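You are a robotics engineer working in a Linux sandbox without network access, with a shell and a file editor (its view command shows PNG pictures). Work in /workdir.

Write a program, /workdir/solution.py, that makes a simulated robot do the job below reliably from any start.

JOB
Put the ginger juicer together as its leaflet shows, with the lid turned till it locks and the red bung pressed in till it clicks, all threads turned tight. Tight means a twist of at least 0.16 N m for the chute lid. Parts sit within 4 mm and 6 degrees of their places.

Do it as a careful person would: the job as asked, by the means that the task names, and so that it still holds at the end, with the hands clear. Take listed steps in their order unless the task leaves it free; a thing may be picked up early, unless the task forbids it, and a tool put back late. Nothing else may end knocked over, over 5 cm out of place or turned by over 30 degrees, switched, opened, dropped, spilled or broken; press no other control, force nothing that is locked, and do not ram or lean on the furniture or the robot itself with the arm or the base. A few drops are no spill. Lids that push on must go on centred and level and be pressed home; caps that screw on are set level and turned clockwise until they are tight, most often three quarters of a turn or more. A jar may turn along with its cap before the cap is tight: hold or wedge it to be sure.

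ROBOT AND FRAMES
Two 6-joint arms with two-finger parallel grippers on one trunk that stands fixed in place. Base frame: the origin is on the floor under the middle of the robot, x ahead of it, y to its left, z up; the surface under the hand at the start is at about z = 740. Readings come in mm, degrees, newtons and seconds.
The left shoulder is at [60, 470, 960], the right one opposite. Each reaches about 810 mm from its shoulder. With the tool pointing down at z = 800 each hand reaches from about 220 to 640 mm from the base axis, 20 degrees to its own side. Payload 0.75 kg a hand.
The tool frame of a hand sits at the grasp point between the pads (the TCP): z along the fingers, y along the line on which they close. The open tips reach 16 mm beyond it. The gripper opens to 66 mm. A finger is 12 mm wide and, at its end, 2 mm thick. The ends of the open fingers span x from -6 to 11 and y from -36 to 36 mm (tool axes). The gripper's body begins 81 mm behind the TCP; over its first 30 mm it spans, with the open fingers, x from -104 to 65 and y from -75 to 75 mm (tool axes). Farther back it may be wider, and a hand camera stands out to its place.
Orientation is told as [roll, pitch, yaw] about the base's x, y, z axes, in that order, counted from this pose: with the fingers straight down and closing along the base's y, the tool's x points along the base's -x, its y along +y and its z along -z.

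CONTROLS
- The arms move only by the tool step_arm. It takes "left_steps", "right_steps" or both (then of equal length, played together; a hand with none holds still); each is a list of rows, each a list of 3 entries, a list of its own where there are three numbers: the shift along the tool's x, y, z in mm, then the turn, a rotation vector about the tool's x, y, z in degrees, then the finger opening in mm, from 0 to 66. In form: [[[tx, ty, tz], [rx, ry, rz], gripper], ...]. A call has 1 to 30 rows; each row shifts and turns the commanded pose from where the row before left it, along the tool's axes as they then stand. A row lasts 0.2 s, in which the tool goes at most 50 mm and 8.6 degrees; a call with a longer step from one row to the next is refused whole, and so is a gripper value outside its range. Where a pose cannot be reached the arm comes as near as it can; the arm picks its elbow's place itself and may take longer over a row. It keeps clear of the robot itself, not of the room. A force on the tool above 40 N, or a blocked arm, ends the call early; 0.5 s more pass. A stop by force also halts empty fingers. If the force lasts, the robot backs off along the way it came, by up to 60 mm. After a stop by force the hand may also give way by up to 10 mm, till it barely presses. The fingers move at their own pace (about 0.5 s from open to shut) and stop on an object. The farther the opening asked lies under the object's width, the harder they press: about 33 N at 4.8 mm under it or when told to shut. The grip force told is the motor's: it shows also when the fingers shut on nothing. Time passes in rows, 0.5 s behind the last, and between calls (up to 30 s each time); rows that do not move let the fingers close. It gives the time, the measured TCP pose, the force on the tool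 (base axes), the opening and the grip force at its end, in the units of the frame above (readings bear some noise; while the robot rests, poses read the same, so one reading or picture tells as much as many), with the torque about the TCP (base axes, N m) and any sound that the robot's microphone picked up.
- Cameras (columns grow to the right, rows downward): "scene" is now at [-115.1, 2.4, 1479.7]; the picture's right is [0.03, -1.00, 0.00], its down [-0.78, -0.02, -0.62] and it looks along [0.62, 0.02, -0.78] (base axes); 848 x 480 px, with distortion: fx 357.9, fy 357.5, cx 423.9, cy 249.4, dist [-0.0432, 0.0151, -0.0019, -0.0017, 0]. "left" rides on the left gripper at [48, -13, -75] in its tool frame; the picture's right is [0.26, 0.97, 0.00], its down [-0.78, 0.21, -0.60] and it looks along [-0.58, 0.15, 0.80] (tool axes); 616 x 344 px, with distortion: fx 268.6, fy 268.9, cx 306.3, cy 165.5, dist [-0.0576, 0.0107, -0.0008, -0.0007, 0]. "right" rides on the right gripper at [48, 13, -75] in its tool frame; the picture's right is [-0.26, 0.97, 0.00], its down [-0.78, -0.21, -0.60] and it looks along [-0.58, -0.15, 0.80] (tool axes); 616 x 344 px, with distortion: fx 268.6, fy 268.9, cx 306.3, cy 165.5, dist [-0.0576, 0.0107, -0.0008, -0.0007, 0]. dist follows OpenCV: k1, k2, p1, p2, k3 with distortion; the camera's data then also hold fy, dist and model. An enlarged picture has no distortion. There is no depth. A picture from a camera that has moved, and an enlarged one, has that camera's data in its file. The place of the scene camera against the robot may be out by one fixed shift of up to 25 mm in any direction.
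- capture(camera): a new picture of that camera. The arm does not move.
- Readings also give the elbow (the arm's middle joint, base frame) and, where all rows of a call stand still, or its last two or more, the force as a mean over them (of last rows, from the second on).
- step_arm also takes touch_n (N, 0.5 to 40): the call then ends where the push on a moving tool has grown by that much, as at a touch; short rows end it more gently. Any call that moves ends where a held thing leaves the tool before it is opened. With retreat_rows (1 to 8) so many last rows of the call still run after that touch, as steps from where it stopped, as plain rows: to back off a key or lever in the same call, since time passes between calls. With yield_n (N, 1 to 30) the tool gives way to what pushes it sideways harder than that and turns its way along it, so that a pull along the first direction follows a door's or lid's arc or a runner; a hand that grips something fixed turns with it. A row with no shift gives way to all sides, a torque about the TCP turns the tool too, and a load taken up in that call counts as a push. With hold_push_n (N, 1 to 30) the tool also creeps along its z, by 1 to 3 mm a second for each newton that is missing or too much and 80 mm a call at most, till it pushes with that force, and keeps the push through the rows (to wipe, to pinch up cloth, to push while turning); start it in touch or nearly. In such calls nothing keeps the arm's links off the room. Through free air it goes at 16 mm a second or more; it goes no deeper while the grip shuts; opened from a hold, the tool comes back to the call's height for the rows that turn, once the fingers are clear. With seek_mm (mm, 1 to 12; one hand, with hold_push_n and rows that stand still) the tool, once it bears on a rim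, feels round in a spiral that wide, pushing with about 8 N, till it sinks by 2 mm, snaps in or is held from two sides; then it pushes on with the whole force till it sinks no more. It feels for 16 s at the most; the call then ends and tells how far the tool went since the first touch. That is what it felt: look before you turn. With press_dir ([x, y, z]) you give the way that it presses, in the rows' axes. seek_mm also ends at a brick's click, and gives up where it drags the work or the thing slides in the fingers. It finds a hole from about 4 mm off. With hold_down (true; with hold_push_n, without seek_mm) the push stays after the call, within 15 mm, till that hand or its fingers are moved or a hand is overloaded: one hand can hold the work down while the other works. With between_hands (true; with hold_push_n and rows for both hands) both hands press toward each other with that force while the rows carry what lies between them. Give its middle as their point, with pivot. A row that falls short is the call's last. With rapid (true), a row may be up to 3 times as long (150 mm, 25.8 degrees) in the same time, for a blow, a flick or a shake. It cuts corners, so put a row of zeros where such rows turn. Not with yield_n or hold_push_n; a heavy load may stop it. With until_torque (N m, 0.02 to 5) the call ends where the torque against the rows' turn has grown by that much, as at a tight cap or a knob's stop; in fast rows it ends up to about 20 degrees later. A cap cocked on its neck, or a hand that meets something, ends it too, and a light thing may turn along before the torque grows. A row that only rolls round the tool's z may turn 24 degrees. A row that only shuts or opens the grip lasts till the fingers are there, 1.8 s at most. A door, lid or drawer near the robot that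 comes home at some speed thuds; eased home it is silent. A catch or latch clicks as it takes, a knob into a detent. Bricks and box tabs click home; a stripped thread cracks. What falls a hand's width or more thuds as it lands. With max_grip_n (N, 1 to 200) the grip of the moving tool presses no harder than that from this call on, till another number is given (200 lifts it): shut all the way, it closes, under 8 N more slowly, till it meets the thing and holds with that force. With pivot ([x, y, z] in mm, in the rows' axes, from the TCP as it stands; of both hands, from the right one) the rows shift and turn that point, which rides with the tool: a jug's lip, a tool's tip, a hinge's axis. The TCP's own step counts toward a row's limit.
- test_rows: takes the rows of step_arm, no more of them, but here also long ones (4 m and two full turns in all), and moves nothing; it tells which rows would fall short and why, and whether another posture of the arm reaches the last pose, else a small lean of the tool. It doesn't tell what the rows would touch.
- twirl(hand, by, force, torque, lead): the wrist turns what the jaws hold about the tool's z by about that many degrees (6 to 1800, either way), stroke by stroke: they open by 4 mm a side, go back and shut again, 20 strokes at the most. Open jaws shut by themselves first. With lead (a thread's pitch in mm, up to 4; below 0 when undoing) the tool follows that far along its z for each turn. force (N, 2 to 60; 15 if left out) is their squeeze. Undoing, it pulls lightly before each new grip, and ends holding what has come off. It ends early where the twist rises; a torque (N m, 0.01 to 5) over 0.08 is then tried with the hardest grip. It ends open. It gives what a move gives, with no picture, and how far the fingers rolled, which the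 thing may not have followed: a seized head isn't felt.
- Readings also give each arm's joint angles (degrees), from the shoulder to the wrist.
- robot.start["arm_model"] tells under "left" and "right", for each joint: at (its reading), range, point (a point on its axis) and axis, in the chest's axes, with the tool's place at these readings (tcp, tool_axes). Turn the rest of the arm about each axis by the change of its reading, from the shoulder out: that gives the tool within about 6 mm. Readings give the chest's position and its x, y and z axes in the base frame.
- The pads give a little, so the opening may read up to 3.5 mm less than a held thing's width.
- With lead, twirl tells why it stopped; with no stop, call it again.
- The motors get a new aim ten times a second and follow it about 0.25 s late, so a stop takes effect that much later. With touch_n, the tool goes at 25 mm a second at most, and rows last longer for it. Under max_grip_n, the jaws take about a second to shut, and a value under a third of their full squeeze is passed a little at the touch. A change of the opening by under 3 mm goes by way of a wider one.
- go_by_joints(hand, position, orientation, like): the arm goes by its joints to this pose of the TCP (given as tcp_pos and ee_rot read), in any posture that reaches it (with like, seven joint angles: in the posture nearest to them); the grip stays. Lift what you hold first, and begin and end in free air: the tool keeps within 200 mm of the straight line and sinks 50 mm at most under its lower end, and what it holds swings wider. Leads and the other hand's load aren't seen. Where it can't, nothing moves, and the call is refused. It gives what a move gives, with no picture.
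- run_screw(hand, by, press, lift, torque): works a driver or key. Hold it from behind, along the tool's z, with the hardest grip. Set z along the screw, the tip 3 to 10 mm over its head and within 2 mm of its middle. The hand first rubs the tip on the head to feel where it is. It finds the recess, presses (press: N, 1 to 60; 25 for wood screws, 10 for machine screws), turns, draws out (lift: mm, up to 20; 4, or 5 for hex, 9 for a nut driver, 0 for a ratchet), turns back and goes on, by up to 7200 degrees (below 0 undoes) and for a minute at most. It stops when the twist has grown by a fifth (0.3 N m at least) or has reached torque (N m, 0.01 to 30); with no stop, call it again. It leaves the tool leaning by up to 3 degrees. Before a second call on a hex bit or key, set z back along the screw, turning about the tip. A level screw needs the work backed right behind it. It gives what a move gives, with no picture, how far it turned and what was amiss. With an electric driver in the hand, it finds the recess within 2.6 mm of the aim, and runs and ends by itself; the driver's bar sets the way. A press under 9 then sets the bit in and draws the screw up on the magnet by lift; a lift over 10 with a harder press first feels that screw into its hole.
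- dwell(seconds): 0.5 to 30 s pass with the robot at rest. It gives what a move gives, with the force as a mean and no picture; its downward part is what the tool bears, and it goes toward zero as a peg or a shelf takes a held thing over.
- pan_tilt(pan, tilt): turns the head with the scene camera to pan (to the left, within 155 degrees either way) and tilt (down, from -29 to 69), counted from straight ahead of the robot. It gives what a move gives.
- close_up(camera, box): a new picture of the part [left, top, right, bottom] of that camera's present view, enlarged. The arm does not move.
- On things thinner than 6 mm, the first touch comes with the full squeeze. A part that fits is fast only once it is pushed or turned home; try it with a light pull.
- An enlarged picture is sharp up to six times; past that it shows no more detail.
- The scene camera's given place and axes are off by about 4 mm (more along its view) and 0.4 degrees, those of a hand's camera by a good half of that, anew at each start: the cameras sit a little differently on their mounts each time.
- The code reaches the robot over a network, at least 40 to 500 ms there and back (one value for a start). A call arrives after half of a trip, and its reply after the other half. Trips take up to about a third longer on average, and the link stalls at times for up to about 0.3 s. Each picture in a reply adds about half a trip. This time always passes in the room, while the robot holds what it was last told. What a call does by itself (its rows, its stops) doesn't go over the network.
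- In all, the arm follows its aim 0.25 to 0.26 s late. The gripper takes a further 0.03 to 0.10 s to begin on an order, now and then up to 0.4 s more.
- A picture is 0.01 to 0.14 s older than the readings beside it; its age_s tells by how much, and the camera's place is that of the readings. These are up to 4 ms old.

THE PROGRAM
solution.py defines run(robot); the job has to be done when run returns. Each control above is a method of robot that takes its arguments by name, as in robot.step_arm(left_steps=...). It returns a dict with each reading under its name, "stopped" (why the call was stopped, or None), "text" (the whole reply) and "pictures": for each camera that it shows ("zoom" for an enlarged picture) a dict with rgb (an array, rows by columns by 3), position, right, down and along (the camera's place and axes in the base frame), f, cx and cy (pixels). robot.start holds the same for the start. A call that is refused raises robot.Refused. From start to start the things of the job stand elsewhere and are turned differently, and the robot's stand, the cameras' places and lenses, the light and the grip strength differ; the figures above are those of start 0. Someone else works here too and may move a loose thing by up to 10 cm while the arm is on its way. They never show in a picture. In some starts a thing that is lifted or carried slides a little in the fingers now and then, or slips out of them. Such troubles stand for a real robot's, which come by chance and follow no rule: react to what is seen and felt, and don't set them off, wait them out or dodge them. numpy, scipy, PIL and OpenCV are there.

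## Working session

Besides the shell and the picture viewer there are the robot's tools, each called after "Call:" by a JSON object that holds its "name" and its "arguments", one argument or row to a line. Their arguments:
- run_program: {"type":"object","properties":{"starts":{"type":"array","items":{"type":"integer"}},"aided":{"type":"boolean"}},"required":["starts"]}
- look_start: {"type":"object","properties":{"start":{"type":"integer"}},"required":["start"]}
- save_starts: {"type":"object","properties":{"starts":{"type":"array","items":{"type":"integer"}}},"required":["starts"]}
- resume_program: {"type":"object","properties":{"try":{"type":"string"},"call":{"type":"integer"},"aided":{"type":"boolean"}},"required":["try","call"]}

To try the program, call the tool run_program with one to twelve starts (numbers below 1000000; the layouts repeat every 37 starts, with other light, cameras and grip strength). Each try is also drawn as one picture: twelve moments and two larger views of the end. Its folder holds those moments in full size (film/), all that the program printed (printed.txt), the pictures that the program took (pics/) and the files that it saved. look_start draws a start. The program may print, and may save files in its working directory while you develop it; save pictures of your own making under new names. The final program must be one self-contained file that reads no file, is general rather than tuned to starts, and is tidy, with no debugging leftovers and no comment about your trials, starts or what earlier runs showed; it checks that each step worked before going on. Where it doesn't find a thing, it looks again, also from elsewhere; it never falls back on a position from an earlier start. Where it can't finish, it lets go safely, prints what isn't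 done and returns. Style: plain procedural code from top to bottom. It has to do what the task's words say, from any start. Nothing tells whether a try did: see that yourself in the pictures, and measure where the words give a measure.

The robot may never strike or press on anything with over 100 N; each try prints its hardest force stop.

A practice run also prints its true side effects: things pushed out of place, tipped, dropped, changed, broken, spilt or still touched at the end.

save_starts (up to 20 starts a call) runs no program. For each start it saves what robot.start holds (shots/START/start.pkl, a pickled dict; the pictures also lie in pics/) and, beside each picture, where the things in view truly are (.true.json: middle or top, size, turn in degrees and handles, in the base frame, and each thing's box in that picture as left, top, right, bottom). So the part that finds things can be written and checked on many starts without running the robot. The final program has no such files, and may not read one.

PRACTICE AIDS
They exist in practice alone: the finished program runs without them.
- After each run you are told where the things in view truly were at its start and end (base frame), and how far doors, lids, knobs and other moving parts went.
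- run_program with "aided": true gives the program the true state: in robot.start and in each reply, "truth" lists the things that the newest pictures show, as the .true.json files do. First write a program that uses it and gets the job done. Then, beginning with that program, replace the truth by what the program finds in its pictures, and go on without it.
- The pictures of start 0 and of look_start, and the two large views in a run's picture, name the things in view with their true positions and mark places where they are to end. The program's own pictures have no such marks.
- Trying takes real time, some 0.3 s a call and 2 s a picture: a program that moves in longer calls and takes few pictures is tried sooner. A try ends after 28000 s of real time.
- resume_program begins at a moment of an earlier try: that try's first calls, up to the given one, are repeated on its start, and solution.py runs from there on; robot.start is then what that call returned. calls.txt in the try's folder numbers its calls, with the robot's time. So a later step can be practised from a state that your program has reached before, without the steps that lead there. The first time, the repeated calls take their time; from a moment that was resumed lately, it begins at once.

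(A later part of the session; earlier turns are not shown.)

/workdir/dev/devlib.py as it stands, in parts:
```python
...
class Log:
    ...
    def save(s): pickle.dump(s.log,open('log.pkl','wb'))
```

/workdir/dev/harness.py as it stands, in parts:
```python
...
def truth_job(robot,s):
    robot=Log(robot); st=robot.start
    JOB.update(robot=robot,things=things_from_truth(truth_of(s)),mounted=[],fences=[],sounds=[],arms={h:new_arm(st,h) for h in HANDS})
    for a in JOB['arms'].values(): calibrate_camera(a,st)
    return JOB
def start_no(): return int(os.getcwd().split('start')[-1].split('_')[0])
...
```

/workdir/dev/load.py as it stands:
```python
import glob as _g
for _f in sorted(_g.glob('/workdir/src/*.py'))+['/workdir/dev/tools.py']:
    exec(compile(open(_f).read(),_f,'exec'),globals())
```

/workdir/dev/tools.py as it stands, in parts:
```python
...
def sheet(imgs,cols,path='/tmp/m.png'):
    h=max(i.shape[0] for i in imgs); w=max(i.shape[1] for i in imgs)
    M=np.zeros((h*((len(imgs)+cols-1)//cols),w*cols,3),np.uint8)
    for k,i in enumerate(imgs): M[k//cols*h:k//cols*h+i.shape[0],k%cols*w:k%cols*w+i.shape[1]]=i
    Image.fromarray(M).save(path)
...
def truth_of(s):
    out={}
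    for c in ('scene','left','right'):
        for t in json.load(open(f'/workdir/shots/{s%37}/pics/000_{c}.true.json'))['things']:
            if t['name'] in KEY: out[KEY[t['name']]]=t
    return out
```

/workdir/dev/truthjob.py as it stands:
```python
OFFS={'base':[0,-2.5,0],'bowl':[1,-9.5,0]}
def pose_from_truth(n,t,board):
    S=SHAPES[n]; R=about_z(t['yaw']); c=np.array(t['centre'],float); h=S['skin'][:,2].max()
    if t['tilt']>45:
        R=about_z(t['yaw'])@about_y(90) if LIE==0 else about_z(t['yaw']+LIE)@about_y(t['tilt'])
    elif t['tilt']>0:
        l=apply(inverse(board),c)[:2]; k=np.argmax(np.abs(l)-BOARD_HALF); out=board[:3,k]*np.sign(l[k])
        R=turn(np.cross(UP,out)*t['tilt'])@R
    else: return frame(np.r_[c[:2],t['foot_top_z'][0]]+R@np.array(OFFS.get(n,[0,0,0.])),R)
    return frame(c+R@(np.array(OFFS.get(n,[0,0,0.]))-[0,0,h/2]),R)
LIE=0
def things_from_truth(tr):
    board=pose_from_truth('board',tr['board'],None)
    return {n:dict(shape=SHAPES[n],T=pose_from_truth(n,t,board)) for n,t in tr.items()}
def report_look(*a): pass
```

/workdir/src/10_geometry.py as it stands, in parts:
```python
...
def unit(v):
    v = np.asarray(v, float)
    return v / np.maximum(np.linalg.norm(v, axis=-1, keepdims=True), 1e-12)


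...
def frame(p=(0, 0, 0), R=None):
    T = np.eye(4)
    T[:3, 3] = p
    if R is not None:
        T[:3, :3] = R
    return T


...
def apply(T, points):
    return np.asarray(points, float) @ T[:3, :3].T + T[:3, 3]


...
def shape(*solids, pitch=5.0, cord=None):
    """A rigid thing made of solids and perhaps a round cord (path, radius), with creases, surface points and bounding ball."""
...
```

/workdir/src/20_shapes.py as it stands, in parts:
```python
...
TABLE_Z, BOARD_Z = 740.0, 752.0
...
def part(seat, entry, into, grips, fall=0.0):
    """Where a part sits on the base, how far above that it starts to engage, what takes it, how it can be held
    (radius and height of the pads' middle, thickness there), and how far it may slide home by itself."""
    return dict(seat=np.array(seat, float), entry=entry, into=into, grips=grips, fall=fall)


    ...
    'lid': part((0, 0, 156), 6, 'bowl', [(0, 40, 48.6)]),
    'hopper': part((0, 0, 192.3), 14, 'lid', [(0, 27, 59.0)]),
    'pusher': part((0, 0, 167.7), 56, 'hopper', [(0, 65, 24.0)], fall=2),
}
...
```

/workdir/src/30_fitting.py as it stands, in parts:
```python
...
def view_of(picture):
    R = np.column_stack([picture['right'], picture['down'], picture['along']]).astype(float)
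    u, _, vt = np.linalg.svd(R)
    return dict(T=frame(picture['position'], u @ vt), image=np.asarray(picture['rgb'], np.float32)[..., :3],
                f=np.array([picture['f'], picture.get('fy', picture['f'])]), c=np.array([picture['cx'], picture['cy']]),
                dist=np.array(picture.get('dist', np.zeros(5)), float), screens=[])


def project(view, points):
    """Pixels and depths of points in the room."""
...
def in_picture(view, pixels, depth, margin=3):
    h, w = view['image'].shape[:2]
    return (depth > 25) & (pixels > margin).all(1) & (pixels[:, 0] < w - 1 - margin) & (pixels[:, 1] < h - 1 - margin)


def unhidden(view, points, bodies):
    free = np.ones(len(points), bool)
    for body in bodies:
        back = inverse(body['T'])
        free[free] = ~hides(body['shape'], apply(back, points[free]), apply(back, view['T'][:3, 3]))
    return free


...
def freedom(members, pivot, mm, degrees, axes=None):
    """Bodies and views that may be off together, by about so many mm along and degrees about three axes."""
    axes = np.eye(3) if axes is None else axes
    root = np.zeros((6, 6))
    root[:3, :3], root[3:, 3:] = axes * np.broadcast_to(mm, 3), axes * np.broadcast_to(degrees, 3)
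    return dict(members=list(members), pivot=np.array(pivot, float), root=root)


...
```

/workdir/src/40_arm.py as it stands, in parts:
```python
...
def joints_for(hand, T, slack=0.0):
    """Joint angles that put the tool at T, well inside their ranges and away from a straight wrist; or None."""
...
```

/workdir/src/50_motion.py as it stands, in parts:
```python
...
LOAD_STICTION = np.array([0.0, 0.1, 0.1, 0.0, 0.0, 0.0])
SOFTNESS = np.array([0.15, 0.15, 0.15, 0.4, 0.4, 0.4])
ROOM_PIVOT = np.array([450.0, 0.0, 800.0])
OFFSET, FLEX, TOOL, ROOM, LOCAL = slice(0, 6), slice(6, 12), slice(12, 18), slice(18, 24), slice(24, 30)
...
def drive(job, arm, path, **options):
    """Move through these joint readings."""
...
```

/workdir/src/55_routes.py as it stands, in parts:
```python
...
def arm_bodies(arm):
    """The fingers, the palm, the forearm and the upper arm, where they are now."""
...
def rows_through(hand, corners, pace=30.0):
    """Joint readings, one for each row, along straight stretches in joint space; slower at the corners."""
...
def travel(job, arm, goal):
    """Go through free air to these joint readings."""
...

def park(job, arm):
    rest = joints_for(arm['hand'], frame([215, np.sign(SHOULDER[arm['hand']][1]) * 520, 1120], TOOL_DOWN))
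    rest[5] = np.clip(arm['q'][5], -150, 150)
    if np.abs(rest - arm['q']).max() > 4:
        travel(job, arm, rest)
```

```bash
cd /workdir && python3 - <<'E'
import re
s=open('src/20_shapes.py').read()
s=s.replace("part((0, 0, 192.3), 14","part((0, 0, 189), 14").replace("part((0, 0, 167.7), 56","part((0, 0, 165), 56")
open('src/20_shapes.py','w').write(s)
s=open('src/50_motion.py').read()
s=s.replace("SOFTNESS = np.array([0.15, 0.15, 0.15, 0.4, 0.4, 0.4])\n","")
open('src/50_motion.py','w').write(s)
s=open('src/55_routes.py').read()
s=s[:s.index("def park(job, arm):")]+'''def rest_for(arm):
    """Joints that keep the arm out of the head camera's view and out of the other arm's way."""
    rest = joints_for(arm['hand'], frame([215, np.sign(SHOULDER[arm['hand']][1]) * 520, 1120], TOOL_DOWN))
    rest[5] = np.clip(arm['q'][5], -150, 150)
    return rest


def park(job, arm):
    if np.abs(rest_for(arm) - arm['q']).max() > 4:
        travel(job, arm, rest_for(arm))
'''
open('src/55_routes.py','w').write(s)
open('src/65_survey.py','w').write('''

# ---------------------------------------------------------------- surveying the table

WORK_AREA = np.array([[190.0, -590.0, TABLE_Z], [790.0, 590.0, TABLE_Z + 110]])
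MOSAIC_F = 1050.0


def table_view(job):
    """One sharp view of the whole table, joined from enlarged pictures of the head's camera."""
    wide = job['scene']
    corners = np.stack(np.meshgrid(*WORK_AREA.T), -1).reshape(-1, 3)
    size = np.array(wide['image'].shape[1::-1])
    pixels = np.clip(project(wide, corners)[0], 0, size)
    low, high, tile = pixels.min(0), pixels.max(0), size / 3.0
    columns, rows = (np.linspace(a, b - t, int(np.ceil((b - a - 14) / (t - 14)))) for a, b, t in zip(low, high, tile))
    flat = dict(wide, f=np.full(2, MOSAIC_F), c=np.zeros(2), dist=np.zeros(5))
    pixels = project(flat, corners)[0]
    flat['c'], size = -pixels.min(0), np.ptp(pixels, axis=0).astype(int)
    total = np.zeros((size[1], size[0], 4), np.float32)
    for left, top in [(left, top) for top in rows for left in columns]:
        reply = job['robot'].close_up(camera='scene', box=[left, top, left + tile[0], top + tile[1]])
        piece = view_of(reply['pictures']['zoom'])
        scale = flat['f'] / piece['f']
        placing = np.c_[np.diag(scale), flat['c'] - PIXEL_CENTRE - scale * (piece['c'] - PIXEL_CENTRE)]
        weight = np.outer(*[np.minimum(np.arange(n), np.arange(n)[::-1]).clip(0, 20) for n in piece['image'].shape[:2]])
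        layers = np.dstack([piece['image'] * weight[..., None], weight]).astype(np.float32)
        total += cv2.warpAffine(layers, placing, tuple(size.tolist()))
    flat['image'] = total[..., :3] / np.maximum(total[..., 3:], 1e-3)
    flat['screens'] = [body for arm in job['arms'].values() for body in arm_bodies(arm)]
    return flat
''')
E
cat > solution.py <<'E'
exec(open('/workdir/dev/harness.py').read())
def run(robot):
    job=truth_job(robot,start_no()); robot=job['robot']
    for a in job['arms'].values(): drive(job,a,rows_through(a['hand'],[a['q'],rest_for(a)]))
    robot.pan_tilt(pan=0,tilt=50); job['scene']=view_of(robot.capture(camera='scene')['pictures']['scene']); job['scene shift']=np.eye(4)
    v=table_view(job)
    for w in (v,job['scene']): w['image']=w['image'].round().astype(np.uint8); w['screens']=[]
    pickle.dump((job['scene'],v),open('survey.pkl','wb')); robot.save()
E
```

```text
(no output)
```

Call:
{"name": "run_program", "arguments": {
  "starts": [3,4,6,10,27,22,19,30,32,35,1,13]
}}

```text
start 3: the program ran to its end; ended at 12 s after 10 calls; force stops 0; side effects: none; picture: runs/027_start3/film.png
truly, at the start (base frame, mm): juicer base middle [584.0, 78.0, 816.0], turned 70.0 degrees; juice cup middle [471.0, -243.0, 788.0], turned -24.0 degrees; froth sieve middle [419.0, -112.0, 764.0], turned 70.0 degrees; pulp cup middle [425.0, 83.0, 788.0], turned 175.0 degrees; juicing bowl middle [628.0, 411.0, 783.0], turned -60.0 degrees; wiper cage middle [474.0, 475.0, 774.0], turned 100.0 degrees; strainer screen middle [322.0, 228.0, 779.0], turned 12.0 degrees; juicer auger middle [292.0, 327.0, 773.0], turned 88.0 degrees; feed hopper middle [422.0, 176.0, 768.0], turned -18.0 degrees; ginger pusher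 middle [335.0, -339.0, 760.0], turned -4.0 degrees; spout bung middle [365.0, -245.0, 769.0], turned -90.0 degrees; chute lid middle [594.0, -299.0, 778.0], turned 104.0 degrees; bung holder middle [365.0, -245.0, 759.0], turned -90.0 degrees; juicer prep board middle [480.0, 80.0, 746.0], turned -90.0 degrees
truly, at the end (base frame, mm): juicer base middle [584.0, 78.0, 816.0], turned 70.0 degrees; juice cup middle [471.0, -243.0, 788.0], turned -24.0 degrees; froth sieve middle [419.0, -112.0, 764.0], turned 70.0 degrees; pulp cup middle [425.0, 83.0, 788.0], turned 175.0 degrees; juicing bowl middle [628.0, 411.0, 783.0], turned -60.0 degrees; wiper cage middle [474.0, 475.0, 774.0], turned 100.0 degrees; strainer screen middle [322.0, 228.0, 779.0], turned 12.0 degrees; juicer auger middle [292.0, 327.0, 773.0], turned 88.0 degrees; feed hopper middle [422.0, 176.0, 768.0], turned -18.0 degrees; ginger pusher middle [335.0, -339.0, 760.0], turned -4.0 degrees; spout bung middle [365.0, -245.0, 769.0], turned -90.0 degrees; chute lid middle [594.0, -299.0, 778.0], turned 104.0 degrees

start 4: the program ran to its end; ended at 14 s after 10 calls; force stops 0; side effects: none; picture: runs/027_start4/film.png
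truly, at the start (base frame, mm): juicer base middle [600.0, 48.0, 816.0], turned -117.0 degrees; juice cup middle [640.0, -157.0, 788.0], turned -89.0 degrees; froth sieve middle [375.0, -165.0, 764.0], turned 1.0 degrees; pulp cup middle [554.0, -211.0, 788.0], turned 30.0 degrees; juicing bowl middle [628.0, 312.0, 783.0], turned -89.0 degrees; wiper cage middle [492.0, 450.0, 772.0], turned -58.0 degrees; strainer screen middle [404.0, 143.0, 779.0], turned 29.0 degrees; juicer auger middle [480.0, 317.0, 780.0], turned 158.0 degrees; feed hopper middle [392.0, -48.0, 768.0], turned 176.0 degrees; ginger pusher middle [392.0, -383.0, 760.0], turned -8.0 degrees; spout bung middle [416.0, -282.0, 769.0], turned -89.0 degrees; chute lid middle [519.0, -349.0, 776.0], turned 142.0 degrees; juicer prep board middle [527.0, 44.0, 746.0], turned -89.0 degrees; bung holder middle [416.0, -282.0, 759.0], turned -89.0 degrees
truly, at the end (base frame, mm): juicer base middle [600.0, 48.0, 816.0], turned -117.0 degrees; juice cup middle [640.0, -157.0, 788.0], turned -89.0 degrees; froth sieve middle [375.0, -165.0, 764.0], turned 1.0 degrees; pulp cup middle [554.0, -211.0, 788.0], turned 30.0 degrees; juicing bowl middle [628.0, 312.0, 783.0], turned -89.0 degrees; wiper cage middle [492.0, 450.0, 772.0], turned -58.0 degrees; strainer screen middle [404.0, 143.0, 779.0], turned 29.0 degrees; juicer auger middle [480.0, 317.0, 780.0], turned 158.0 degrees; feed hopper middle [392.0, -48.0, 768.0], turned 176.0 degrees; ginger pusher middle [392.0, -383.0, 760.0], turned -8.0 degrees; spout bung middle [416.0, -282.0, 769.0], turned -89.0 degrees; chute lid middle [519.0, -349.0, 776.0], turned 142.0 degrees

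start 6: the program ran to its end; ended at 13 s after 10 calls; force stops 0; side effects: none; picture: runs/027_start6/film.png
truly, at the start (base frame, mm): juicer base middle [572.0, -50.0, 816.0], turned -118.0 degrees; juice cup middle [323.0, 1.0, 788.0], turned -65.0 degrees; froth sieve middle [326.0, -252.0, 764.0], turned -88.0 degrees; pulp cup middle [450.0, -298.0, 788.0], turned 123.0 degrees; juicing bowl middle [631.0, 315.0, 783.0], turned -169.0 degrees; wiper cage middle [453.0, 365.0, 777.0], turned 52.0 degrees; strainer screen middle [333.0, 129.0, 779.0], turned -121.0 degrees; juicer auger middle [435.0, 144.0, 780.0], turned -31.0 degrees; feed hopper middle [371.0, -162.0, 768.0], turned -166.0 degrees; ginger pusher middle [342.0, -438.0, 760.0], turned 4.0 degrees; spout bung middle [364.0, -335.0, 769.0], turned -90.0 degrees; chute lid middle [552.0, -422.0, 773.0], turned -155.0 degrees; juicer prep board middle [477.0, -10.0, 746.0], turned -90.0 degrees; bung holder middle [364.0, -335.0, 759.0], turned -90.0 degrees
truly, at the end (base frame, mm): juicer base middle [572.0, -50.0, 816.0], turned -118.0 degrees; juice cup middle [323.0, 1.0, 788.0], turned -65.0 degrees; froth sieve middle [326.0, -252.0, 764.0], turned -88.0 degrees; pulp cup middle [450.0, -298.0, 788.0], turned 123.0 degrees; juicing bowl middle [631.0, 315.0, 783.0], turned -169.0 degrees; wiper cage middle [453.0, 365.0, 777.0], turned 52.0 degrees; strainer screen middle [333.0, 129.0, 779.0], turned -121.0 degrees; juicer auger middle [435.0, 144.0, 780.0], turned -31.0 degrees; feed hopper middle [371.0, -162.0, 768.0], turned -166.0 degrees; ginger pusher middle [342.0, -438.0, 760.0], turned 4.0 degrees; spout bung middle [364.0, -335.0, 769.0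], turned -90.0 degrees; chute lid middle [552.0, -422.0, 773.0], turned -155.0 degrees; bung holder middle [364.0, -335.0, 759.0], turned -90.0 degrees

start 10: the program ran to its end; ended at 13 s after 10 calls; force stops 0; side effects: none; picture: runs/027_start10/film.png
truly, at the start (base frame, mm): juicer base middle [493.0, 30.0, 816.0], turned -90.0 degrees; juice cup middle [660.0, -168.0, 768.0], turned 84.0 degrees; froth sieve middle [299.0, -156.0, 764.0], turned 160.0 degrees; pulp cup middle [394.0, -193.0, 788.0], turned 180.0 degrees; juicing bowl middle [551.0, 296.0, 783.0], turned -45.0 degrees; wiper cage middle [296.0, 142.0, 777.0], turned -138.0 degrees; strainer screen middle [344.0, 24.0, 779.0], turned 100.0 degrees; juicer auger middle [245.0, 368.0, 774.0], turned 153.0 degrees; feed hopper middle [424.0, -385.0, 756.0], turned -109.0 degrees; ginger pusher middle [301.0, -67.0, 791.0], turned 23.0 degrees; spout bung middle [315.0, -295.0, 769.0], turned -90.0 degrees; chute lid middle [522.0, -260.0, 778.0], turned -5.0 degrees; juicer prep board middle [430.0, 30.0, 746.0], turned -90.0 degrees; bung holder middle [315.0, -295.0, 759.0], turned -90.0 degrees
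truly, at the end (base frame, mm): juicer base middle [493.0, 30.0, 816.0], turned -90.0 degrees; juice cup middle [660.0, -168.0, 768.0], turned 84.0 degrees; froth sieve middle [299.0, -156.0, 764.0], turned 160.0 degrees; pulp cup middle [394.0, -193.0, 788.0], turned 180.0 degrees; juicing bowl middle [551.0, 296.0, 783.0], turned -45.0 degrees; wiper cage middle [296.0, 142.0, 777.0], turned -138.0 degrees; strainer screen middle [344.0, 24.0, 779.0], turned 100.0 degrees; juicer auger middle [245.0, 368.0, 774.0], turned 153.0 degrees; feed hopper middle [424.0, -385.0, 756.0], turned -109.0 degrees; ginger pusher middle [301.0, -67.0, 791.0], turned 23.0 degrees; spout bung middle [315.0, -295.0, 769.0], turned -90.0 degrees; chute lid middle [522.0, -260.0, 778.0], turned -5.0 degrees; bung holder middle [315.0, -295.0, 759.0], turned -90.0 degrees

start 27: the program ran to its end; ended at 13 s after 8 calls; force stops 0; side effects: none; picture: runs/027_start27/film.png
truly, at the start (base frame, mm): juicer base middle [525.0, -49.0, 816.0], turned -172.0 degrees; juice cup middle [676.0, -184.0, 768.0], turned 103.0 degrees; froth sieve middle [316.0, 4.0, 764.0], turned 48.0 degrees; pulp cup middle [473.0, -267.0, 788.0], turned 108.0 degrees; juicing bowl middle [560.0, 147.0, 783.0], turned 109.0 degrees; wiper cage middle [426.0, 235.0, 777.0], turned -89.0 degrees; strainer screen middle [317.0, 116.0, 779.0], turned 118.0 degrees; juicer auger middle [336.0, 325.0, 773.0], turned 60.0 degrees; feed hopper middle [389.0, -224.0, 768.0], turned -90.0 degrees; ginger pusher middle [448.0, -450.0, 791.0], turned -3.0 degrees; spout bung middle [356.0, -406.0, 769.0], turned -89.0 degrees; chute lid middle [550.0, -457.0, 778.0], turned -163.0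 degrees; juicer prep board middle [466.0, -79.0, 746.0], turned -89.0 degrees; bung holder middle [356.0, -406.0, 759.0], turned -89.0 degrees
truly, at the end (base frame, mm): juicer base middle [525.0, -49.0, 816.0], turned -172.0 degrees; juice cup middle [676.0, -184.0, 768.0], turned 103.0 degrees; froth sieve middle [316.0, 4.0, 764.0], turned 48.0 degrees; pulp cup middle [473.0, -267.0, 788.0], turned 108.0 degrees; juicing bowl middle [560.0, 147.0, 783.0], turned 109.0 degrees; wiper cage middle [426.0, 235.0, 777.0], turned -89.0 degrees; strainer screen middle [317.0, 116.0, 779.0], turned 118.0 degrees; juicer auger middle [336.0, 325.0, 773.0], turned 60.0 degrees; feed hopper middle [389.0, -224.0, 768.0], turned -90.0 degrees; ginger pusher middle [448.0, -450.0, 791.0], turned -3.0 degrees; spout bung middle [356.0, -406.0, 769.0], turned -89.0 degrees; chute lid middle [550.0, -457.0, 778.0], turned -163.0 degrees; bung holder middle [356.0, -406.0, 759.0], turned -89.0 degrees

start 22: the program ran to its end; ended at 14 s after 10 calls; force stops 0; side effects: none; picture: runs/027_start22/film.png
truly, at the start (base frame, mm): juicer base middle [493.0, 30.0, 816.0], turned -90.0 degrees; juice cup middle [341.0, -98.0, 788.0], turned 22.0 degrees; froth sieve middle [332.0, -226.0, 764.0], turned 29.0 degrees; pulp cup middle [389.0, -334.0, 788.0], turned -47.0 degrees; juicing bowl middle [548.0, 276.0, 783.0], turned -23.0 degrees; wiper cage middle [349.0, 182.0, 777.0], turned 114.0 degrees; strainer screen middle [347.0, 59.0, 779.0], turned 38.0 degrees; juicer auger middle [373.0, 436.0, 773.0], turned -168.0 degrees; ginger pusher middle [622.0, -112.0, 779.0], turned 94.0 degrees; spout bung middle [315.0, -295.0,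 769.0], turned -90.0 degrees; chute lid middle [498.0, -316.0, 778.0], turned 83.0 degrees; juicer prep board middle [430.0, 30.0, 746.0], turned -90.0 degrees; bung holder middle [315.0, -295.0, 759.0], turned -90.0 degrees
truly, at the end (base frame, mm): juicer base middle [493.0, 30.0, 816.0], turned -90.0 degrees; juice cup middle [341.0, -98.0, 788.0], turned 22.0 degrees; froth sieve middle [332.0, -226.0, 764.0], turned 29.0 degrees; pulp cup middle [389.0, -334.0, 788.0], turned -47.0 degrees; juicing bowl middle [548.0, 276.0, 783.0], turned -23.0 degrees; wiper cage middle [349.0, 182.0, 777.0], turned 114.0 degrees; strainer screen middle [347.0, 59.0, 779.0], turned 38.0 degrees; juicer auger middle [373.0, 436.0, 773.0], turned -168.0 degrees; feed hopper middle [616.0, 37.0, 762.0], turned -76.0 degrees; ginger pusher middle [622.0, -112.0, 779.0], turned 94.0 degrees; spout bung middle [315.0, -295.0, 769.0], turned -90.0 degrees; chute lid middle [498.0, -316.0, 778.0], turned 83.0 degrees; bung holder middle [315.0, -295.0, 759.0], turned -90.0 degrees

start 19: the program ran to its end; ended at 16 s after 10 calls; force stops 0; side effects: none; picture: runs/027_start19/film.png
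truly, at the start (base frame, mm): juicer base middle [493.0, 130.0, 816.0], turned -90.0 degrees; juice cup middle [623.0, 193.0, 782.0], turned -38.0 degrees; froth sieve middle [420.0, -95.0, 764.0], turned -120.0 degrees; pulp cup middle [272.0, 30.0, 788.0], turned -125.0 degrees; juicing bowl middle [535.0, 396.0, 783.0], turned -90.0 degrees; wiper cage middle [357.0, 317.0, 777.0], turned 83.0 degrees; strainer screen middle [319.0, 179.0, 779.0], turned -96.0 degrees; juicer auger middle [312.0, 480.0, 780.0], turned 8.0 degrees; feed hopper middle [376.0, 71.0, 768.0], turned -60.0 degrees; ginger pusher middle [466.0, -294.0, 779.0], turned -92.0 degrees; spout bung middle [315.0, -195.0, 769.0], turned -90.0 degrees; chute lid middle [532.0, -77.0, 778.0], turned -93.0 degrees; bung holder middle [315.0, -195.0, 759.0], turned -90.0 degrees; juicer prep board middle [430.0, 130.0, 746.0], turned -90.0 degrees
truly, at the end (base frame, mm): juicer base middle [493.0, 130.0, 816.0], turned -90.0 degrees; juice cup middle [623.0, 193.0, 782.0], turned -38.0 degrees; froth sieve middle [420.0, -95.0, 764.0], turned -120.0 degrees; pulp cup middle [272.0, 30.0, 788.0], turned -125.0 degrees; juicing bowl middle [535.0, 396.0, 783.0], turned -90.0 degrees; wiper cage middle [357.0, 317.0, 777.0], turned 83.0 degrees; strainer screen middle [319.0, 179.0, 779.0], turned -96.0 degrees; juicer auger middle [312.0, 480.0, 780.0], turned 8.0 degrees; feed hopper middle [376.0, 71.0, 768.0], turned -60.0 degrees; ginger pusher middle [466.0, -294.0, 779.0], turned -92.0 degrees; spout bung middle [315.0, -195.0, 769.0], turned -90.0 degrees; chute lid middle [532.0, -77.0, 778.0], turned -93.0 degrees

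start 30: the program ran to its end; ended at 13 s after 8 calls; force stops 0; side effects: none; picture: runs/027_start30/film.png
truly, at the start (base frame, mm): juicer base middle [491.0, 133.0, 816.0], turned -91.0 degrees; juice cup middle [619.0, 112.0, 782.0], turned -97.0 degrees; froth sieve middle [298.0, -1.0, 764.0], turned 63.0 degrees; pulp cup middle [284.0, -276.0, 781.0], turned 6.0 degrees; juicing bowl middle [558.0, 454.0, 783.0], turned 77.0 degrees; wiper cage middle [416.0, 500.0, 777.0], turned -38.0 degrees; strainer screen middle [308.0, 257.0, 779.0], turned -2.0 degrees; juicer auger middle [443.0, 312.0, 780.0], turned 6.0 degrees; feed hopper middle [331.0, 131.0, 768.0], turned 135.0 degrees; ginger pusher middle [420.0, -121.0, 791.0], turned 60.0 degrees; spout bung middle [307.0, -188.0, 769.0], turned -91.0 degrees; chute lid middle [513.0, -284.0, 773.0], turned -49.0 degrees; bung holder middle [307.0, -188.0, 759.0], turned -91.0 degrees; juicer prep board middle [429.0, 135.0, 746.0], turned -91.0 degrees
truly, at the end (base frame, mm): juicer base middle [491.0, 133.0, 816.0], turned -91.0 degrees; juice cup middle [619.0, 112.0, 782.0], turned -97.0 degrees; froth sieve middle [298.0, -1.0, 764.0], turned 63.0 degrees; pulp cup middle [284.0, -276.0, 781.0], turned 6.0 degrees; juicing bowl middle [558.0, 454.0, 783.0], turned 77.0 degrees; wiper cage middle [416.0, 500.0, 777.0], turned -38.0 degrees; strainer screen middle [308.0, 257.0, 779.0], turned -2.0 degrees; juicer auger middle [443.0, 312.0, 780.0], turned 6.0 degrees; feed hopper middle [331.0, 131.0, 768.0], turned 135.0 degrees; ginger pusher middle [420.0, -121.0, 791.0], turned 60.0 degrees; spout bung middle [307.0, -188.0, 769.0], turned -91.0 degrees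; chute lid middle [513.0, -284.0, 773.0], turned -49.0 degrees

start 32: the program ran to its end; ended at 17 s after 10 calls; force stops 0; side effects: none; picture: runs/027_start32/film.png
truly, at the start (base frame, mm): juicer base middle [540.0, -32.0, 816.0], turned -90.0 degrees; juice cup middle [429.0, -342.0, 788.0], turned -10.0 degrees; froth sieve middle [341.0, 68.0, 764.0], turned 169.0 degrees; pulp cup middle [371.0, -54.0, 788.0], turned -126.0 degrees; juicing bowl middle [609.0, 251.0, 783.0], turned 114.0 degrees; wiper cage middle [447.0, 343.0, 777.0], turned -48.0 degrees; strainer screen middle [444.0, 169.0, 779.0], turned -90.0 degrees; juicer auger middle [289.0, 308.0, 773.0], turned -99.0 degrees; feed hopper middle [377.0, -238.0, 768.0], turned 70.0 degrees; ginger pusher middle [682.0, -171.0, 760.0], turned 87.0 degrees; spout bung middle [360.0, -356.0, 769.0], turned -90.0 degrees; chute lid middle [585.0, -443.0, 773.0], turned -178.0 degrees; bung holder middle [360.0, -356.0, 759.0], turned -90.0 degrees; juicer prep board middle [477.0, -32.0, 746.0], turned -90.0 degrees
truly, at the end (base frame, mm): juicer base middle [540.0, -32.0, 816.0], turned -90.0 degrees; juice cup middle [429.0, -342.0, 788.0], turned -10.0 degrees; froth sieve middle [341.0, 68.0, 764.0], turned 169.0 degrees; pulp cup middle [371.0, -54.0, 788.0], turned -126.0 degrees; juicing bowl middle [609.0, 251.0, 783.0], turned 114.0 degrees; wiper cage middle [447.0, 343.0, 777.0], turned -48.0 degrees; strainer screen middle [444.0, 169.0, 779.0], turned -90.0 degrees; juicer auger middle [289.0, 308.0, 773.0], turned -99.0 degrees; feed hopper middle [377.0, -238.0, 768.0], turned 70.0 degrees; ginger pusher middle [682.0, -171.0, 760.0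], turned 87.0 degrees; spout bung middle [360.0, -356.0, 769.0], turned -90.0 degrees; chute lid middle [585.0, -443.0, 773.0], turned -178.0 degrees; bung holder middle [360.0, -356.0, 759.0], turned -90.0 degrees

start 35: the program ran to its end; ended at 12 s after 10 calls; force stops 0; side effects: none; picture: runs/027_start35/film.png
truly, at the start (base frame, mm): juicer base middle [544.0, 106.0, 816.0], turned -10.0 degrees; juice cup middle [671.0, -105.0, 782.0], turned 171.0 degrees; froth sieve middle [572.0, -367.0, 752.0], turned -23.0 degrees; pulp cup middle [453.0, -245.0, 788.0], turned 29.0 degrees; juicing bowl middle [592.0, 312.0, 783.0], turned -91.0 degrees; wiper cage middle [367.0, 388.0, 777.0], turned -132.0 degrees; strainer screen middle [332.0, 157.0, 779.0], turned 101.0 degrees; juicer auger middle [476.0, 256.0, 780.0], turned 175.0 degrees; feed hopper middle [478.0, -27.0, 768.0], turned 111.0 degrees; ginger pusher middle [470.0, -376.0, 760.0], turned 142.0 degrees; spout bung middle [358.0, -273.0, 769.0], turned -91.0 degrees; chute lid middle [470.0, -135.0, 778.0], turned -92.0 degrees; juicer prep board middle [481.0, 49.0, 746.0], turned -91.0 degrees; bung holder middle [358.0, -273.0, 759.0], turned -91.0 degrees
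truly, at the end (base frame, mm): juicer base middle [544.0, 106.0, 816.0], turned -10.0 degrees; juice cup middle [671.0, -105.0, 782.0], turned 171.0 degrees; froth sieve middle [572.0, -367.0, 752.0], turned -23.0 degrees; pulp cup middle [453.0, -245.0, 788.0], turned 29.0 degrees; juicing bowl middle [592.0, 312.0, 783.0], turned -91.0 degrees; wiper cage middle [367.0, 388.0, 777.0], turned -132.0 degrees; strainer screen middle [332.0, 157.0, 779.0], turned 101.0 degrees; juicer auger middle [476.0, 256.0, 780.0], turned 175.0 degrees; feed hopper middle [478.0, -27.0, 768.0], turned 111.0 degrees; ginger pusher middle [470.0, -376.0, 760.0], turned 142.0 degrees; spout bung middle [358.0, -273.0, 769.0], turned -91.0 degrees; chute lid middle [470.0, -135.0, 778.0], turned -92.0 degrees

start 1: the program ran to its end; ended at 12 s after 8 calls; force stops 0; side effects: none; picture: runs/027_start1/film.png
truly, at the start (base frame, mm): juicer base middle [543.0, -70.0, 816.0], turned -90.0 degrees; juice cup middle [507.0, -495.0, 776.0], turned -22.0 degrees; froth sieve middle [329.0, -67.0, 764.0], turned 126.0 degrees; pulp cup middle [397.0, -221.0, 788.0], turned -98.0 degrees; juicing bowl middle [597.0, 254.0, 783.0], turned 82.0 degrees; wiper cage middle [404.0, 330.0, 773.0], turned 69.0 degrees; strainer screen middle [365.0, 52.0, 779.0], turned 146.0 degrees; juicer auger middle [417.0, -59.0, 780.0], turned -70.0 degrees; feed hopper middle [341.0, -311.0, 768.0], turned 130.0 degrees; ginger pusher middle [631.0, -261.0, 791.0], turned 123.0 degrees; spout bung middle [365.0, -395.0, 769.0], turned -90.0 degrees; chute lid middle [580.0, -385.0, 778.0], turned -90.0 degrees; juicer prep board middle [480.0, -70.0, 746.0], turned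 -90.0 degrees; bung holder middle [365.0, -395.0, 759.0], turned -90.0 degrees
truly, at the end (base frame, mm): juicer base middle [543.0, -70.0, 816.0], turned -90.0 degrees; juice cup middle [507.0, -495.0, 776.0], turned -22.0 degrees; froth sieve middle [329.0, -67.0, 764.0], turned 126.0 degrees; pulp cup middle [397.0, -221.0, 788.0], turned -98.0 degrees; juicing bowl middle [597.0, 254.0, 783.0], turned 82.0 degrees; wiper cage middle [404.0, 330.0, 773.0], turned 69.0 degrees; strainer screen middle [365.0, 52.0, 779.0], turned 146.0 degrees; juicer auger middle [417.0, -59.0, 780.0], turned -70.0 degrees; feed hopper middle [341.0, -311.0, 768.0], turned 130.0 degrees; ginger pusher middle [631.0, -261.0, 791.0], turned 123.0 degrees; spout bung middle [365.0, -395.0, 769.0], turned -90.0 degrees; chute lid middle [580.0, -385.0, 778.0], turned -90.0 degrees; bung holder middle [365.0, -395.0, 759.0], turned -90.0 degrees

start 13: the program ran to its end; ended at 14 s after 10 calls; force stops 0; side effects: none; picture: runs/027_start13/film.png
truly, at the start (base frame, mm): juicer base middle [543.0, 154.0, 816.0], turned -91.0 degrees; juice cup middle [667.0, 107.0, 783.0], turned 79.0 degrees; froth sieve middle [325.0, -81.0, 764.0], turned -170.0 degrees; pulp cup middle [455.0, -187.0, 788.0], turned -23.0 degrees; juicing bowl middle [519.0, 494.0, 783.0], turned 32.0 degrees; wiper cage middle [411.0, 336.0, 777.0], turned 176.0 degrees; strainer screen middle [408.0, 202.0, 779.0], turned 158.0 degrees; juicer auger middle [340.0, 525.0, 780.0], turned 64.0 degrees; feed hopper middle [377.0, 103.0, 768.0], turned -111.0 degrees; ginger pusher middle [431.0, 24.0, 791.0], turned -158.0 degrees; spout bung middle [360.0, -168.0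, 769.0], turned -91.0 degrees; chute lid middle [581.0, -132.0, 778.0], turned -154.0 degrees; bung holder middle [361.0, -168.0, 759.0], turned -91.0 degrees; juicer prep board middle [480.0, 155.0, 746.0], turned -91.0 degrees
truly, at the end (base frame, mm): juicer base middle [543.0, 154.0, 816.0], turned -91.0 degrees; juice cup middle [667.0, 107.0, 783.0], turned 79.0 degrees; froth sieve middle [325.0, -81.0, 764.0], turned -170.0 degrees; pulp cup middle [455.0, -187.0, 788.0], turned -23.0 degrees; juicing bowl middle [519.0, 494.0, 783.0], turned 32.0 degrees; wiper cage middle [411.0, 336.0, 777.0], turned 176.0 degrees; strainer screen middle [408.0, 202.0, 779.0], turned 158.0 degrees; juicer auger middle [340.0, 525.0, 780.0], turned 64.0 degrees; feed hopper middle [377.0, 103.0, 768.0], turned -111.0 degrees; ginger pusher middle [431.0, 24.0, 791.0], turned -158.0 degrees; spout bung middle [360.0, -168.0, 769.0], turned -91.0 degrees; chute lid middle [581.0, -132.0, 778.0], turned -154.0 degrees
```

```bash
cd /workdir && cat > /tmp/a.py <<'E'
exec(open('/workdir/dev/load.py').read())
ims=[]
for s in (3,4,6,10,27,22,19,30,32,35,1,13):
    w,v=pickle.load(open(f'runs/027_start{s}/survey.pkl','rb')); print(s,v['image'].shape,w['f'])
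    ims.append(cv2.resize(v['image'],None,fx=0.4,fy=0.4,interpolation=cv2.INTER_AREA))
sheet(ims,3)
Image.fromarray(pickle.load(open(f'runs/027_start10/survey.pkl','rb'))[1]['image']).save('/tmp/n.png')
E
python3 /tmp/a.py
```

```text
3 (619, 1824, 3) [408.5 408.1]
4 (618, 1825, 3) [367.6 367.2]
6 (618, 1824, 3) [364.6 364.2]
10 (618, 1824, 3) [344.6 344.2]
27 (618, 1824, 3) [324.1 323.8]
22 (619, 1824, 3) [391.6 391.2]
19 (619, 1824, 3) [327.4 327. ]
30 (619, 1825, 3) [324.3 323.9]
32 (620, 1824, 3) [367.8 367.4]
35 (619, 1825, 3) [361.4 361. ]
1 (619, 1824, 3) [318.7 318.3]
13 (619, 1824, 3) [423.  422.6]
```

View /tmp/m.png

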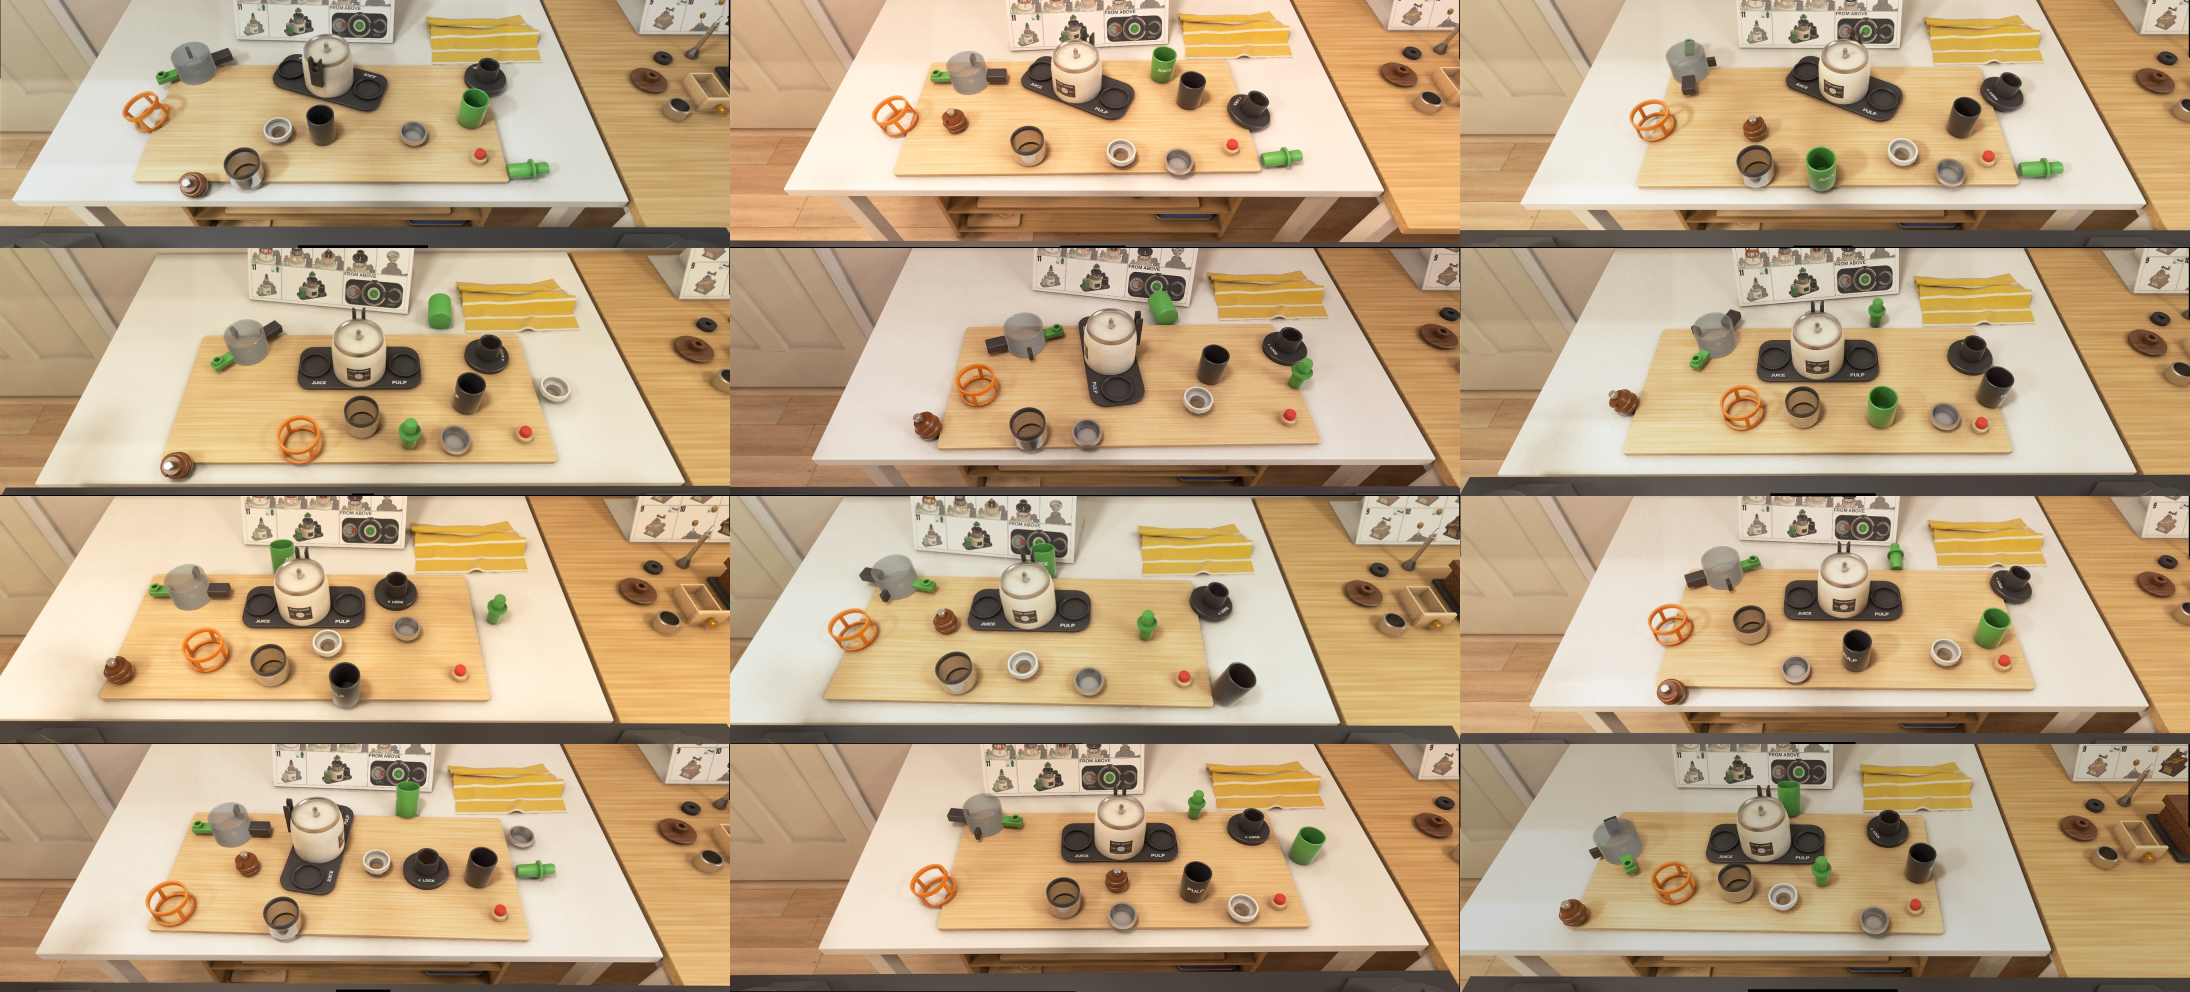

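View /tmp/n.png

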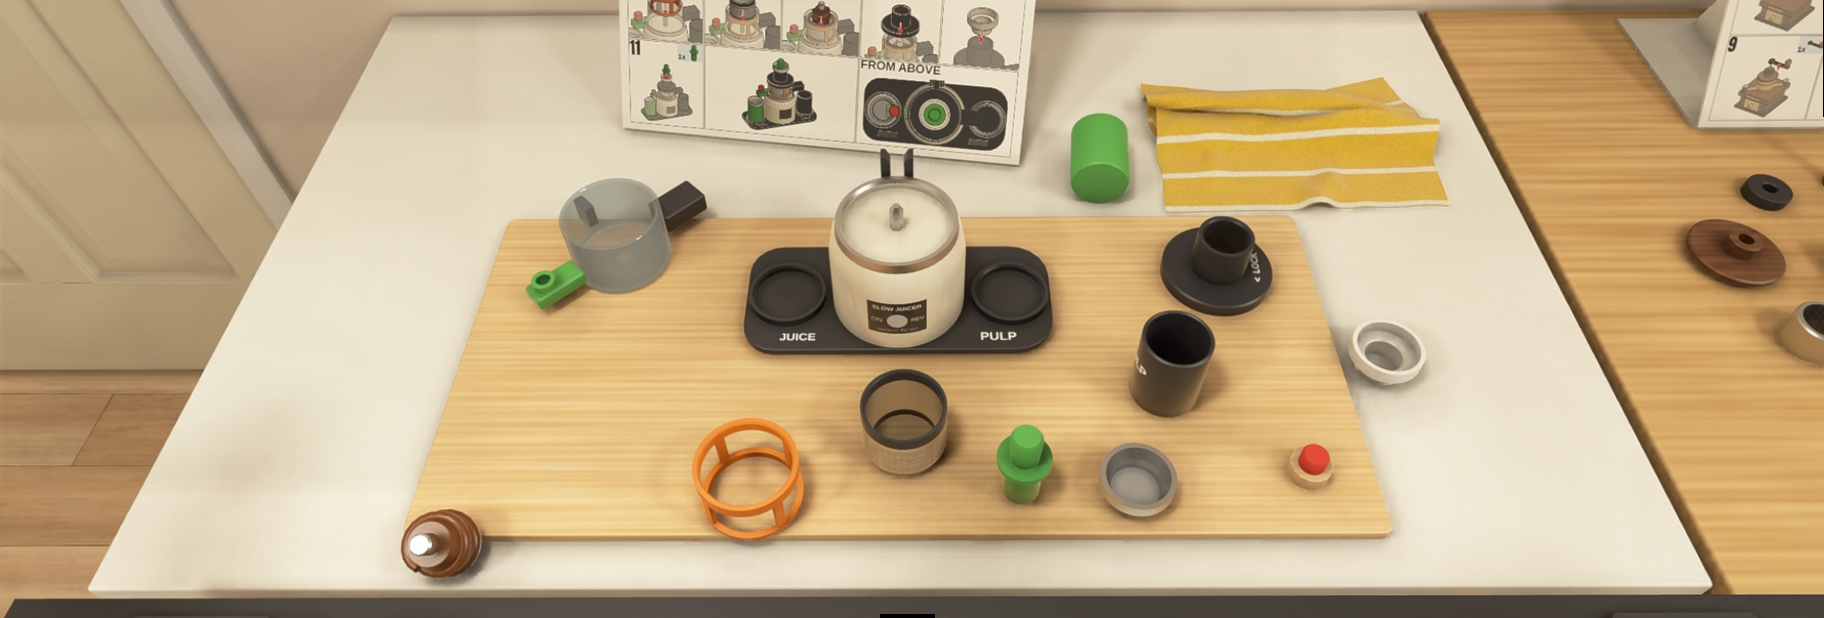

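```bash
cd /workdir && cat > dev/colour_stats.py <<'E'
exec(open('/workdir/dev/load.py').read()); exec(open('/workdir/dev/truthjob.py').read())
S={}
for s in (3,4,6,10,27,22,19,30,32,35,1,13):
    w,v=pickle.load(open(f'runs/027_start{s}/survey.pkl','rb')); v['image']=v['image'].astype(np.float32)
    tr=truth_of(s); th=things_from_truth(tr); th={n:t for n,t in th.items() if tr[n]['tilt']<5}; B=list(th.values()); T0=v['T'].copy()
    fit([v],B,[freedom([v],v['T'][:3,3],12,0.5)],guesses=200); fit([v],B,[freedom([v],th['board']['T'][:3,3],3,0.4)],guesses=30)
    img=cv2.GaussianBlur(v['image'],(0,0),1)
    def sample(P):
        px,d=project(v,P); ok=in_picture(v,px,d); px=px[ok].round().astype(int); return img[px[:,1],px[:,0]],ok
    g=np.stack(np.meshgrid(np.linspace(-350,350,40),np.linspace(-150,150,20),[12.]),-1).reshape(-1,3)
    ref=np.median(sample(apply(th['board']['T'],g))[0],0)
    g2=np.vstack([np.c_[np.full(20,sx*410),np.linspace(-140,140,20),np.zeros(20)] for sx in(-1,1)])
    tab=sample(apply(th['board']['T'],g2))[0]
    print(s,'shift',(v['T'][:3,3]-T0[:3,3]).round(1),'wood',ref,'table',np.median(tab,0))
    S.setdefault('table',[]).append(np.log((tab+6)/(ref+6)))
    for n,t in th.items():
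        sk=t['shape']['skin']; P=apply(t['T'],sk[:,:3]+0.3*sk[:,3:]); N=sk[:,3:]@t['T'][:3,:3].T
        ok=(unit(v['T'][:3,3]-P)*N).sum(1)>0.3; ok[ok]=unhidden(v,P[ok],B)
        c,ins=sample(P[ok]); cl=t['shape']['colours'][ok][ins]
        for k in set(cl): S.setdefault((k,n),[]).append(np.log((c[cl==k]+6)/(ref+6)))
for k,x in sorted(S.items(),key=lambda a:str(a[0])):
    x=np.vstack(x); f=np.c_[x[:,1],x[:,0]-x[:,1],x[:,1]-x[:,2]]
    q=np.percentile(f,[10,50,90],axis=0)
    print(f'{str(k):28}',len(x),'G',q[:,0],'R-G',q[:,1],'G-B',q[:,2])
E
python3 dev/colour_stats.py
```

```text
3 shift [-11.1 -10.    3.5] wood [204.87 175.81 126.54] table [205.07 188.64 174.73]
4 shift [ 9.5 -0.7  7.7] wood [245.69 196.1  135.85] table [251.29 229.8  210.36]
6 shift [ -2.8 -10.7  -5. ] wood [218.58 179.09 122.26] table [234.91 225.11 210.13]
10 shift [ 3.9 10.5  4.9] wood [213.02 173.5  114.88] table [236.79 227.57 207.  ]
27 shift [-0.5 -7.5  2.2] wood [208.93 164.98 115.66] table [223.91 209.01 196.29]
22 shift [-8.3 14.4  8.5] wood [212.63 177.91 123.62] table [222.09 215.73 201.42]
19 shift [-10.2  -8.5   4.7] wood [231.   181.94 119.26] table [250.28 231.64 205.38]
30 shift [ -8.  -12.1   8.2] wood [215.37 182.92 126.79] table [218.89 210.89 194.04]
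32 shift [-1.8 11.5  7.9] wood [218.28 177.69 123.11] table [233.47 223.65 210.38]
35 shift [13.2 -7.8  4. ] wood [227.14 185.03 128.76] table [240.47 228.27 211.  ]
1 shift [-13.7  -8.6  12. ] wood [214.44 166.2  111.44] table [229.52 209.83 184.85]
13 shift [-3.7 11.3  8. ] wood [182.24 150.79 103.88] table [193.96 187.77 172.84]
(np.str_('brown'), 'auger')  885 G [-1.04 -0.88 -0.63] R-G [0.16 0.3  0.37] G-B [0.01 0.19 0.32]
(np.str_('clear'), 'bowl')   9349 G [-0.43 -0.29 -0.1 ] R-G [-0.17 -0.14 -0.08] G-B [-0.28 -0.25 -0.19]
(np.str_('dark'), 'base')    13768 G [-1.42 -1.03 -0.75] R-G [-0.11 -0.08  0.03] G-B [-0.29 -0.26 -0.09]
(np.str_('dark'), 'bowl')    1967 G [-1.14 -0.88 -0.42] R-G [-0.13 -0.07  0.04] G-B [-0.28 -0.25 -0.09]
(np.str_('dark'), 'lid')     3934 G [-1.7  -1.15 -0.84] R-G [-0.11 -0.06  0.05] G-B [-0.29 -0.24 -0.08]
(np.str_('dark'), 'pulp cup') 3872 G [-2.26 -1.02 -0.62] R-G [-0.09  0.02  0.09] G-B [-0.32 -0.18  0.  ]
(np.str_('dark'), 'strainer') 2181 G [-1.31 -0.87 -0.45] R-G [-0.07 -0.    0.09] G-B [-0.25 -0.15  0.03]
(np.str_('green'), 'bowl')   1170 G [-0.56 -0.28 -0.03] R-G [-0.68 -0.57 -0.23] G-B [-0.14  0.36  0.48]
(np.str_('green'), 'juice cup') 2114 G [-0.92 -0.38 -0.11] R-G [-0.82 -0.53 -0.23] G-B [0.12 0.4  0.59]
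(np.str_('green'), 'pusher') 1887 G [-0.5  -0.26 -0.05] R-G [-0.7  -0.6  -0.28] G-B [0.19 0.38 0.45]
(np.str_('grey'), 'sieve')   3892 G [-0.63 -0.26 -0.11] R-G [-0.13 -0.09 -0.03] G-B [-0.29 -0.25 -0.15]
(np.str_('mesh'), 'strainer') 2702 G [-0.55 -0.39 -0.12] R-G [-0.1   0.04  0.08] G-B [-0.24 -0.03  0.02]
(np.str_('orange'), 'cage')  3567 G [-0.7  -0.38 -0.12] R-G [0.19 0.34 0.48] G-B [0.21 0.45 0.83]
(np.str_('red'), 'bung')     1300 G [-1.06 -0.8  -0.56] R-G [0.47 0.82 0.92] G-B [-0.13 -0.08  0.01]
(np.str_('steel'), 'auger')  274 G [-1.   -0.2  -0.05] R-G [-0.09 -0.04  0.27] G-B [-0.23 -0.18  0.13]
(np.str_('steel'), 'base')   2664 G [-0.38 -0.16 -0.07] R-G [-0.11 -0.08  0.03] G-B [-0.23 -0.2  -0.05]
(np.str_('white'), 'base')   9286 G [-0.46  0.06  0.2 ] R-G [-0.14 -0.1  -0.03] G-B [-0.25 -0.2  -0.12]
(np.str_('white'), 'hopper') 3124 G [-0.46 -0.05  0.2 ] R-G [-0.15 -0.11 -0.04] G-B [-0.28 -0.25 -0.17]
(np.str_('wood'), 'board')   47 G [-0.29  0.1   0.19] R-G [-0.12 -0.06 -0.  ] G-B [-0.2 -0.1  0. ]
(np.str_('wood'), 'holder')  926 G [-0.35 -0.2  -0.01] R-G [0.01 0.08 0.14] G-B [-0.06  0.01  0.07]
table                        480 G [-0.78  0.2   0.27] R-G [-0.18 -0.15 -0.  ] G-B [-0.31 -0.28  0.1 ]
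```

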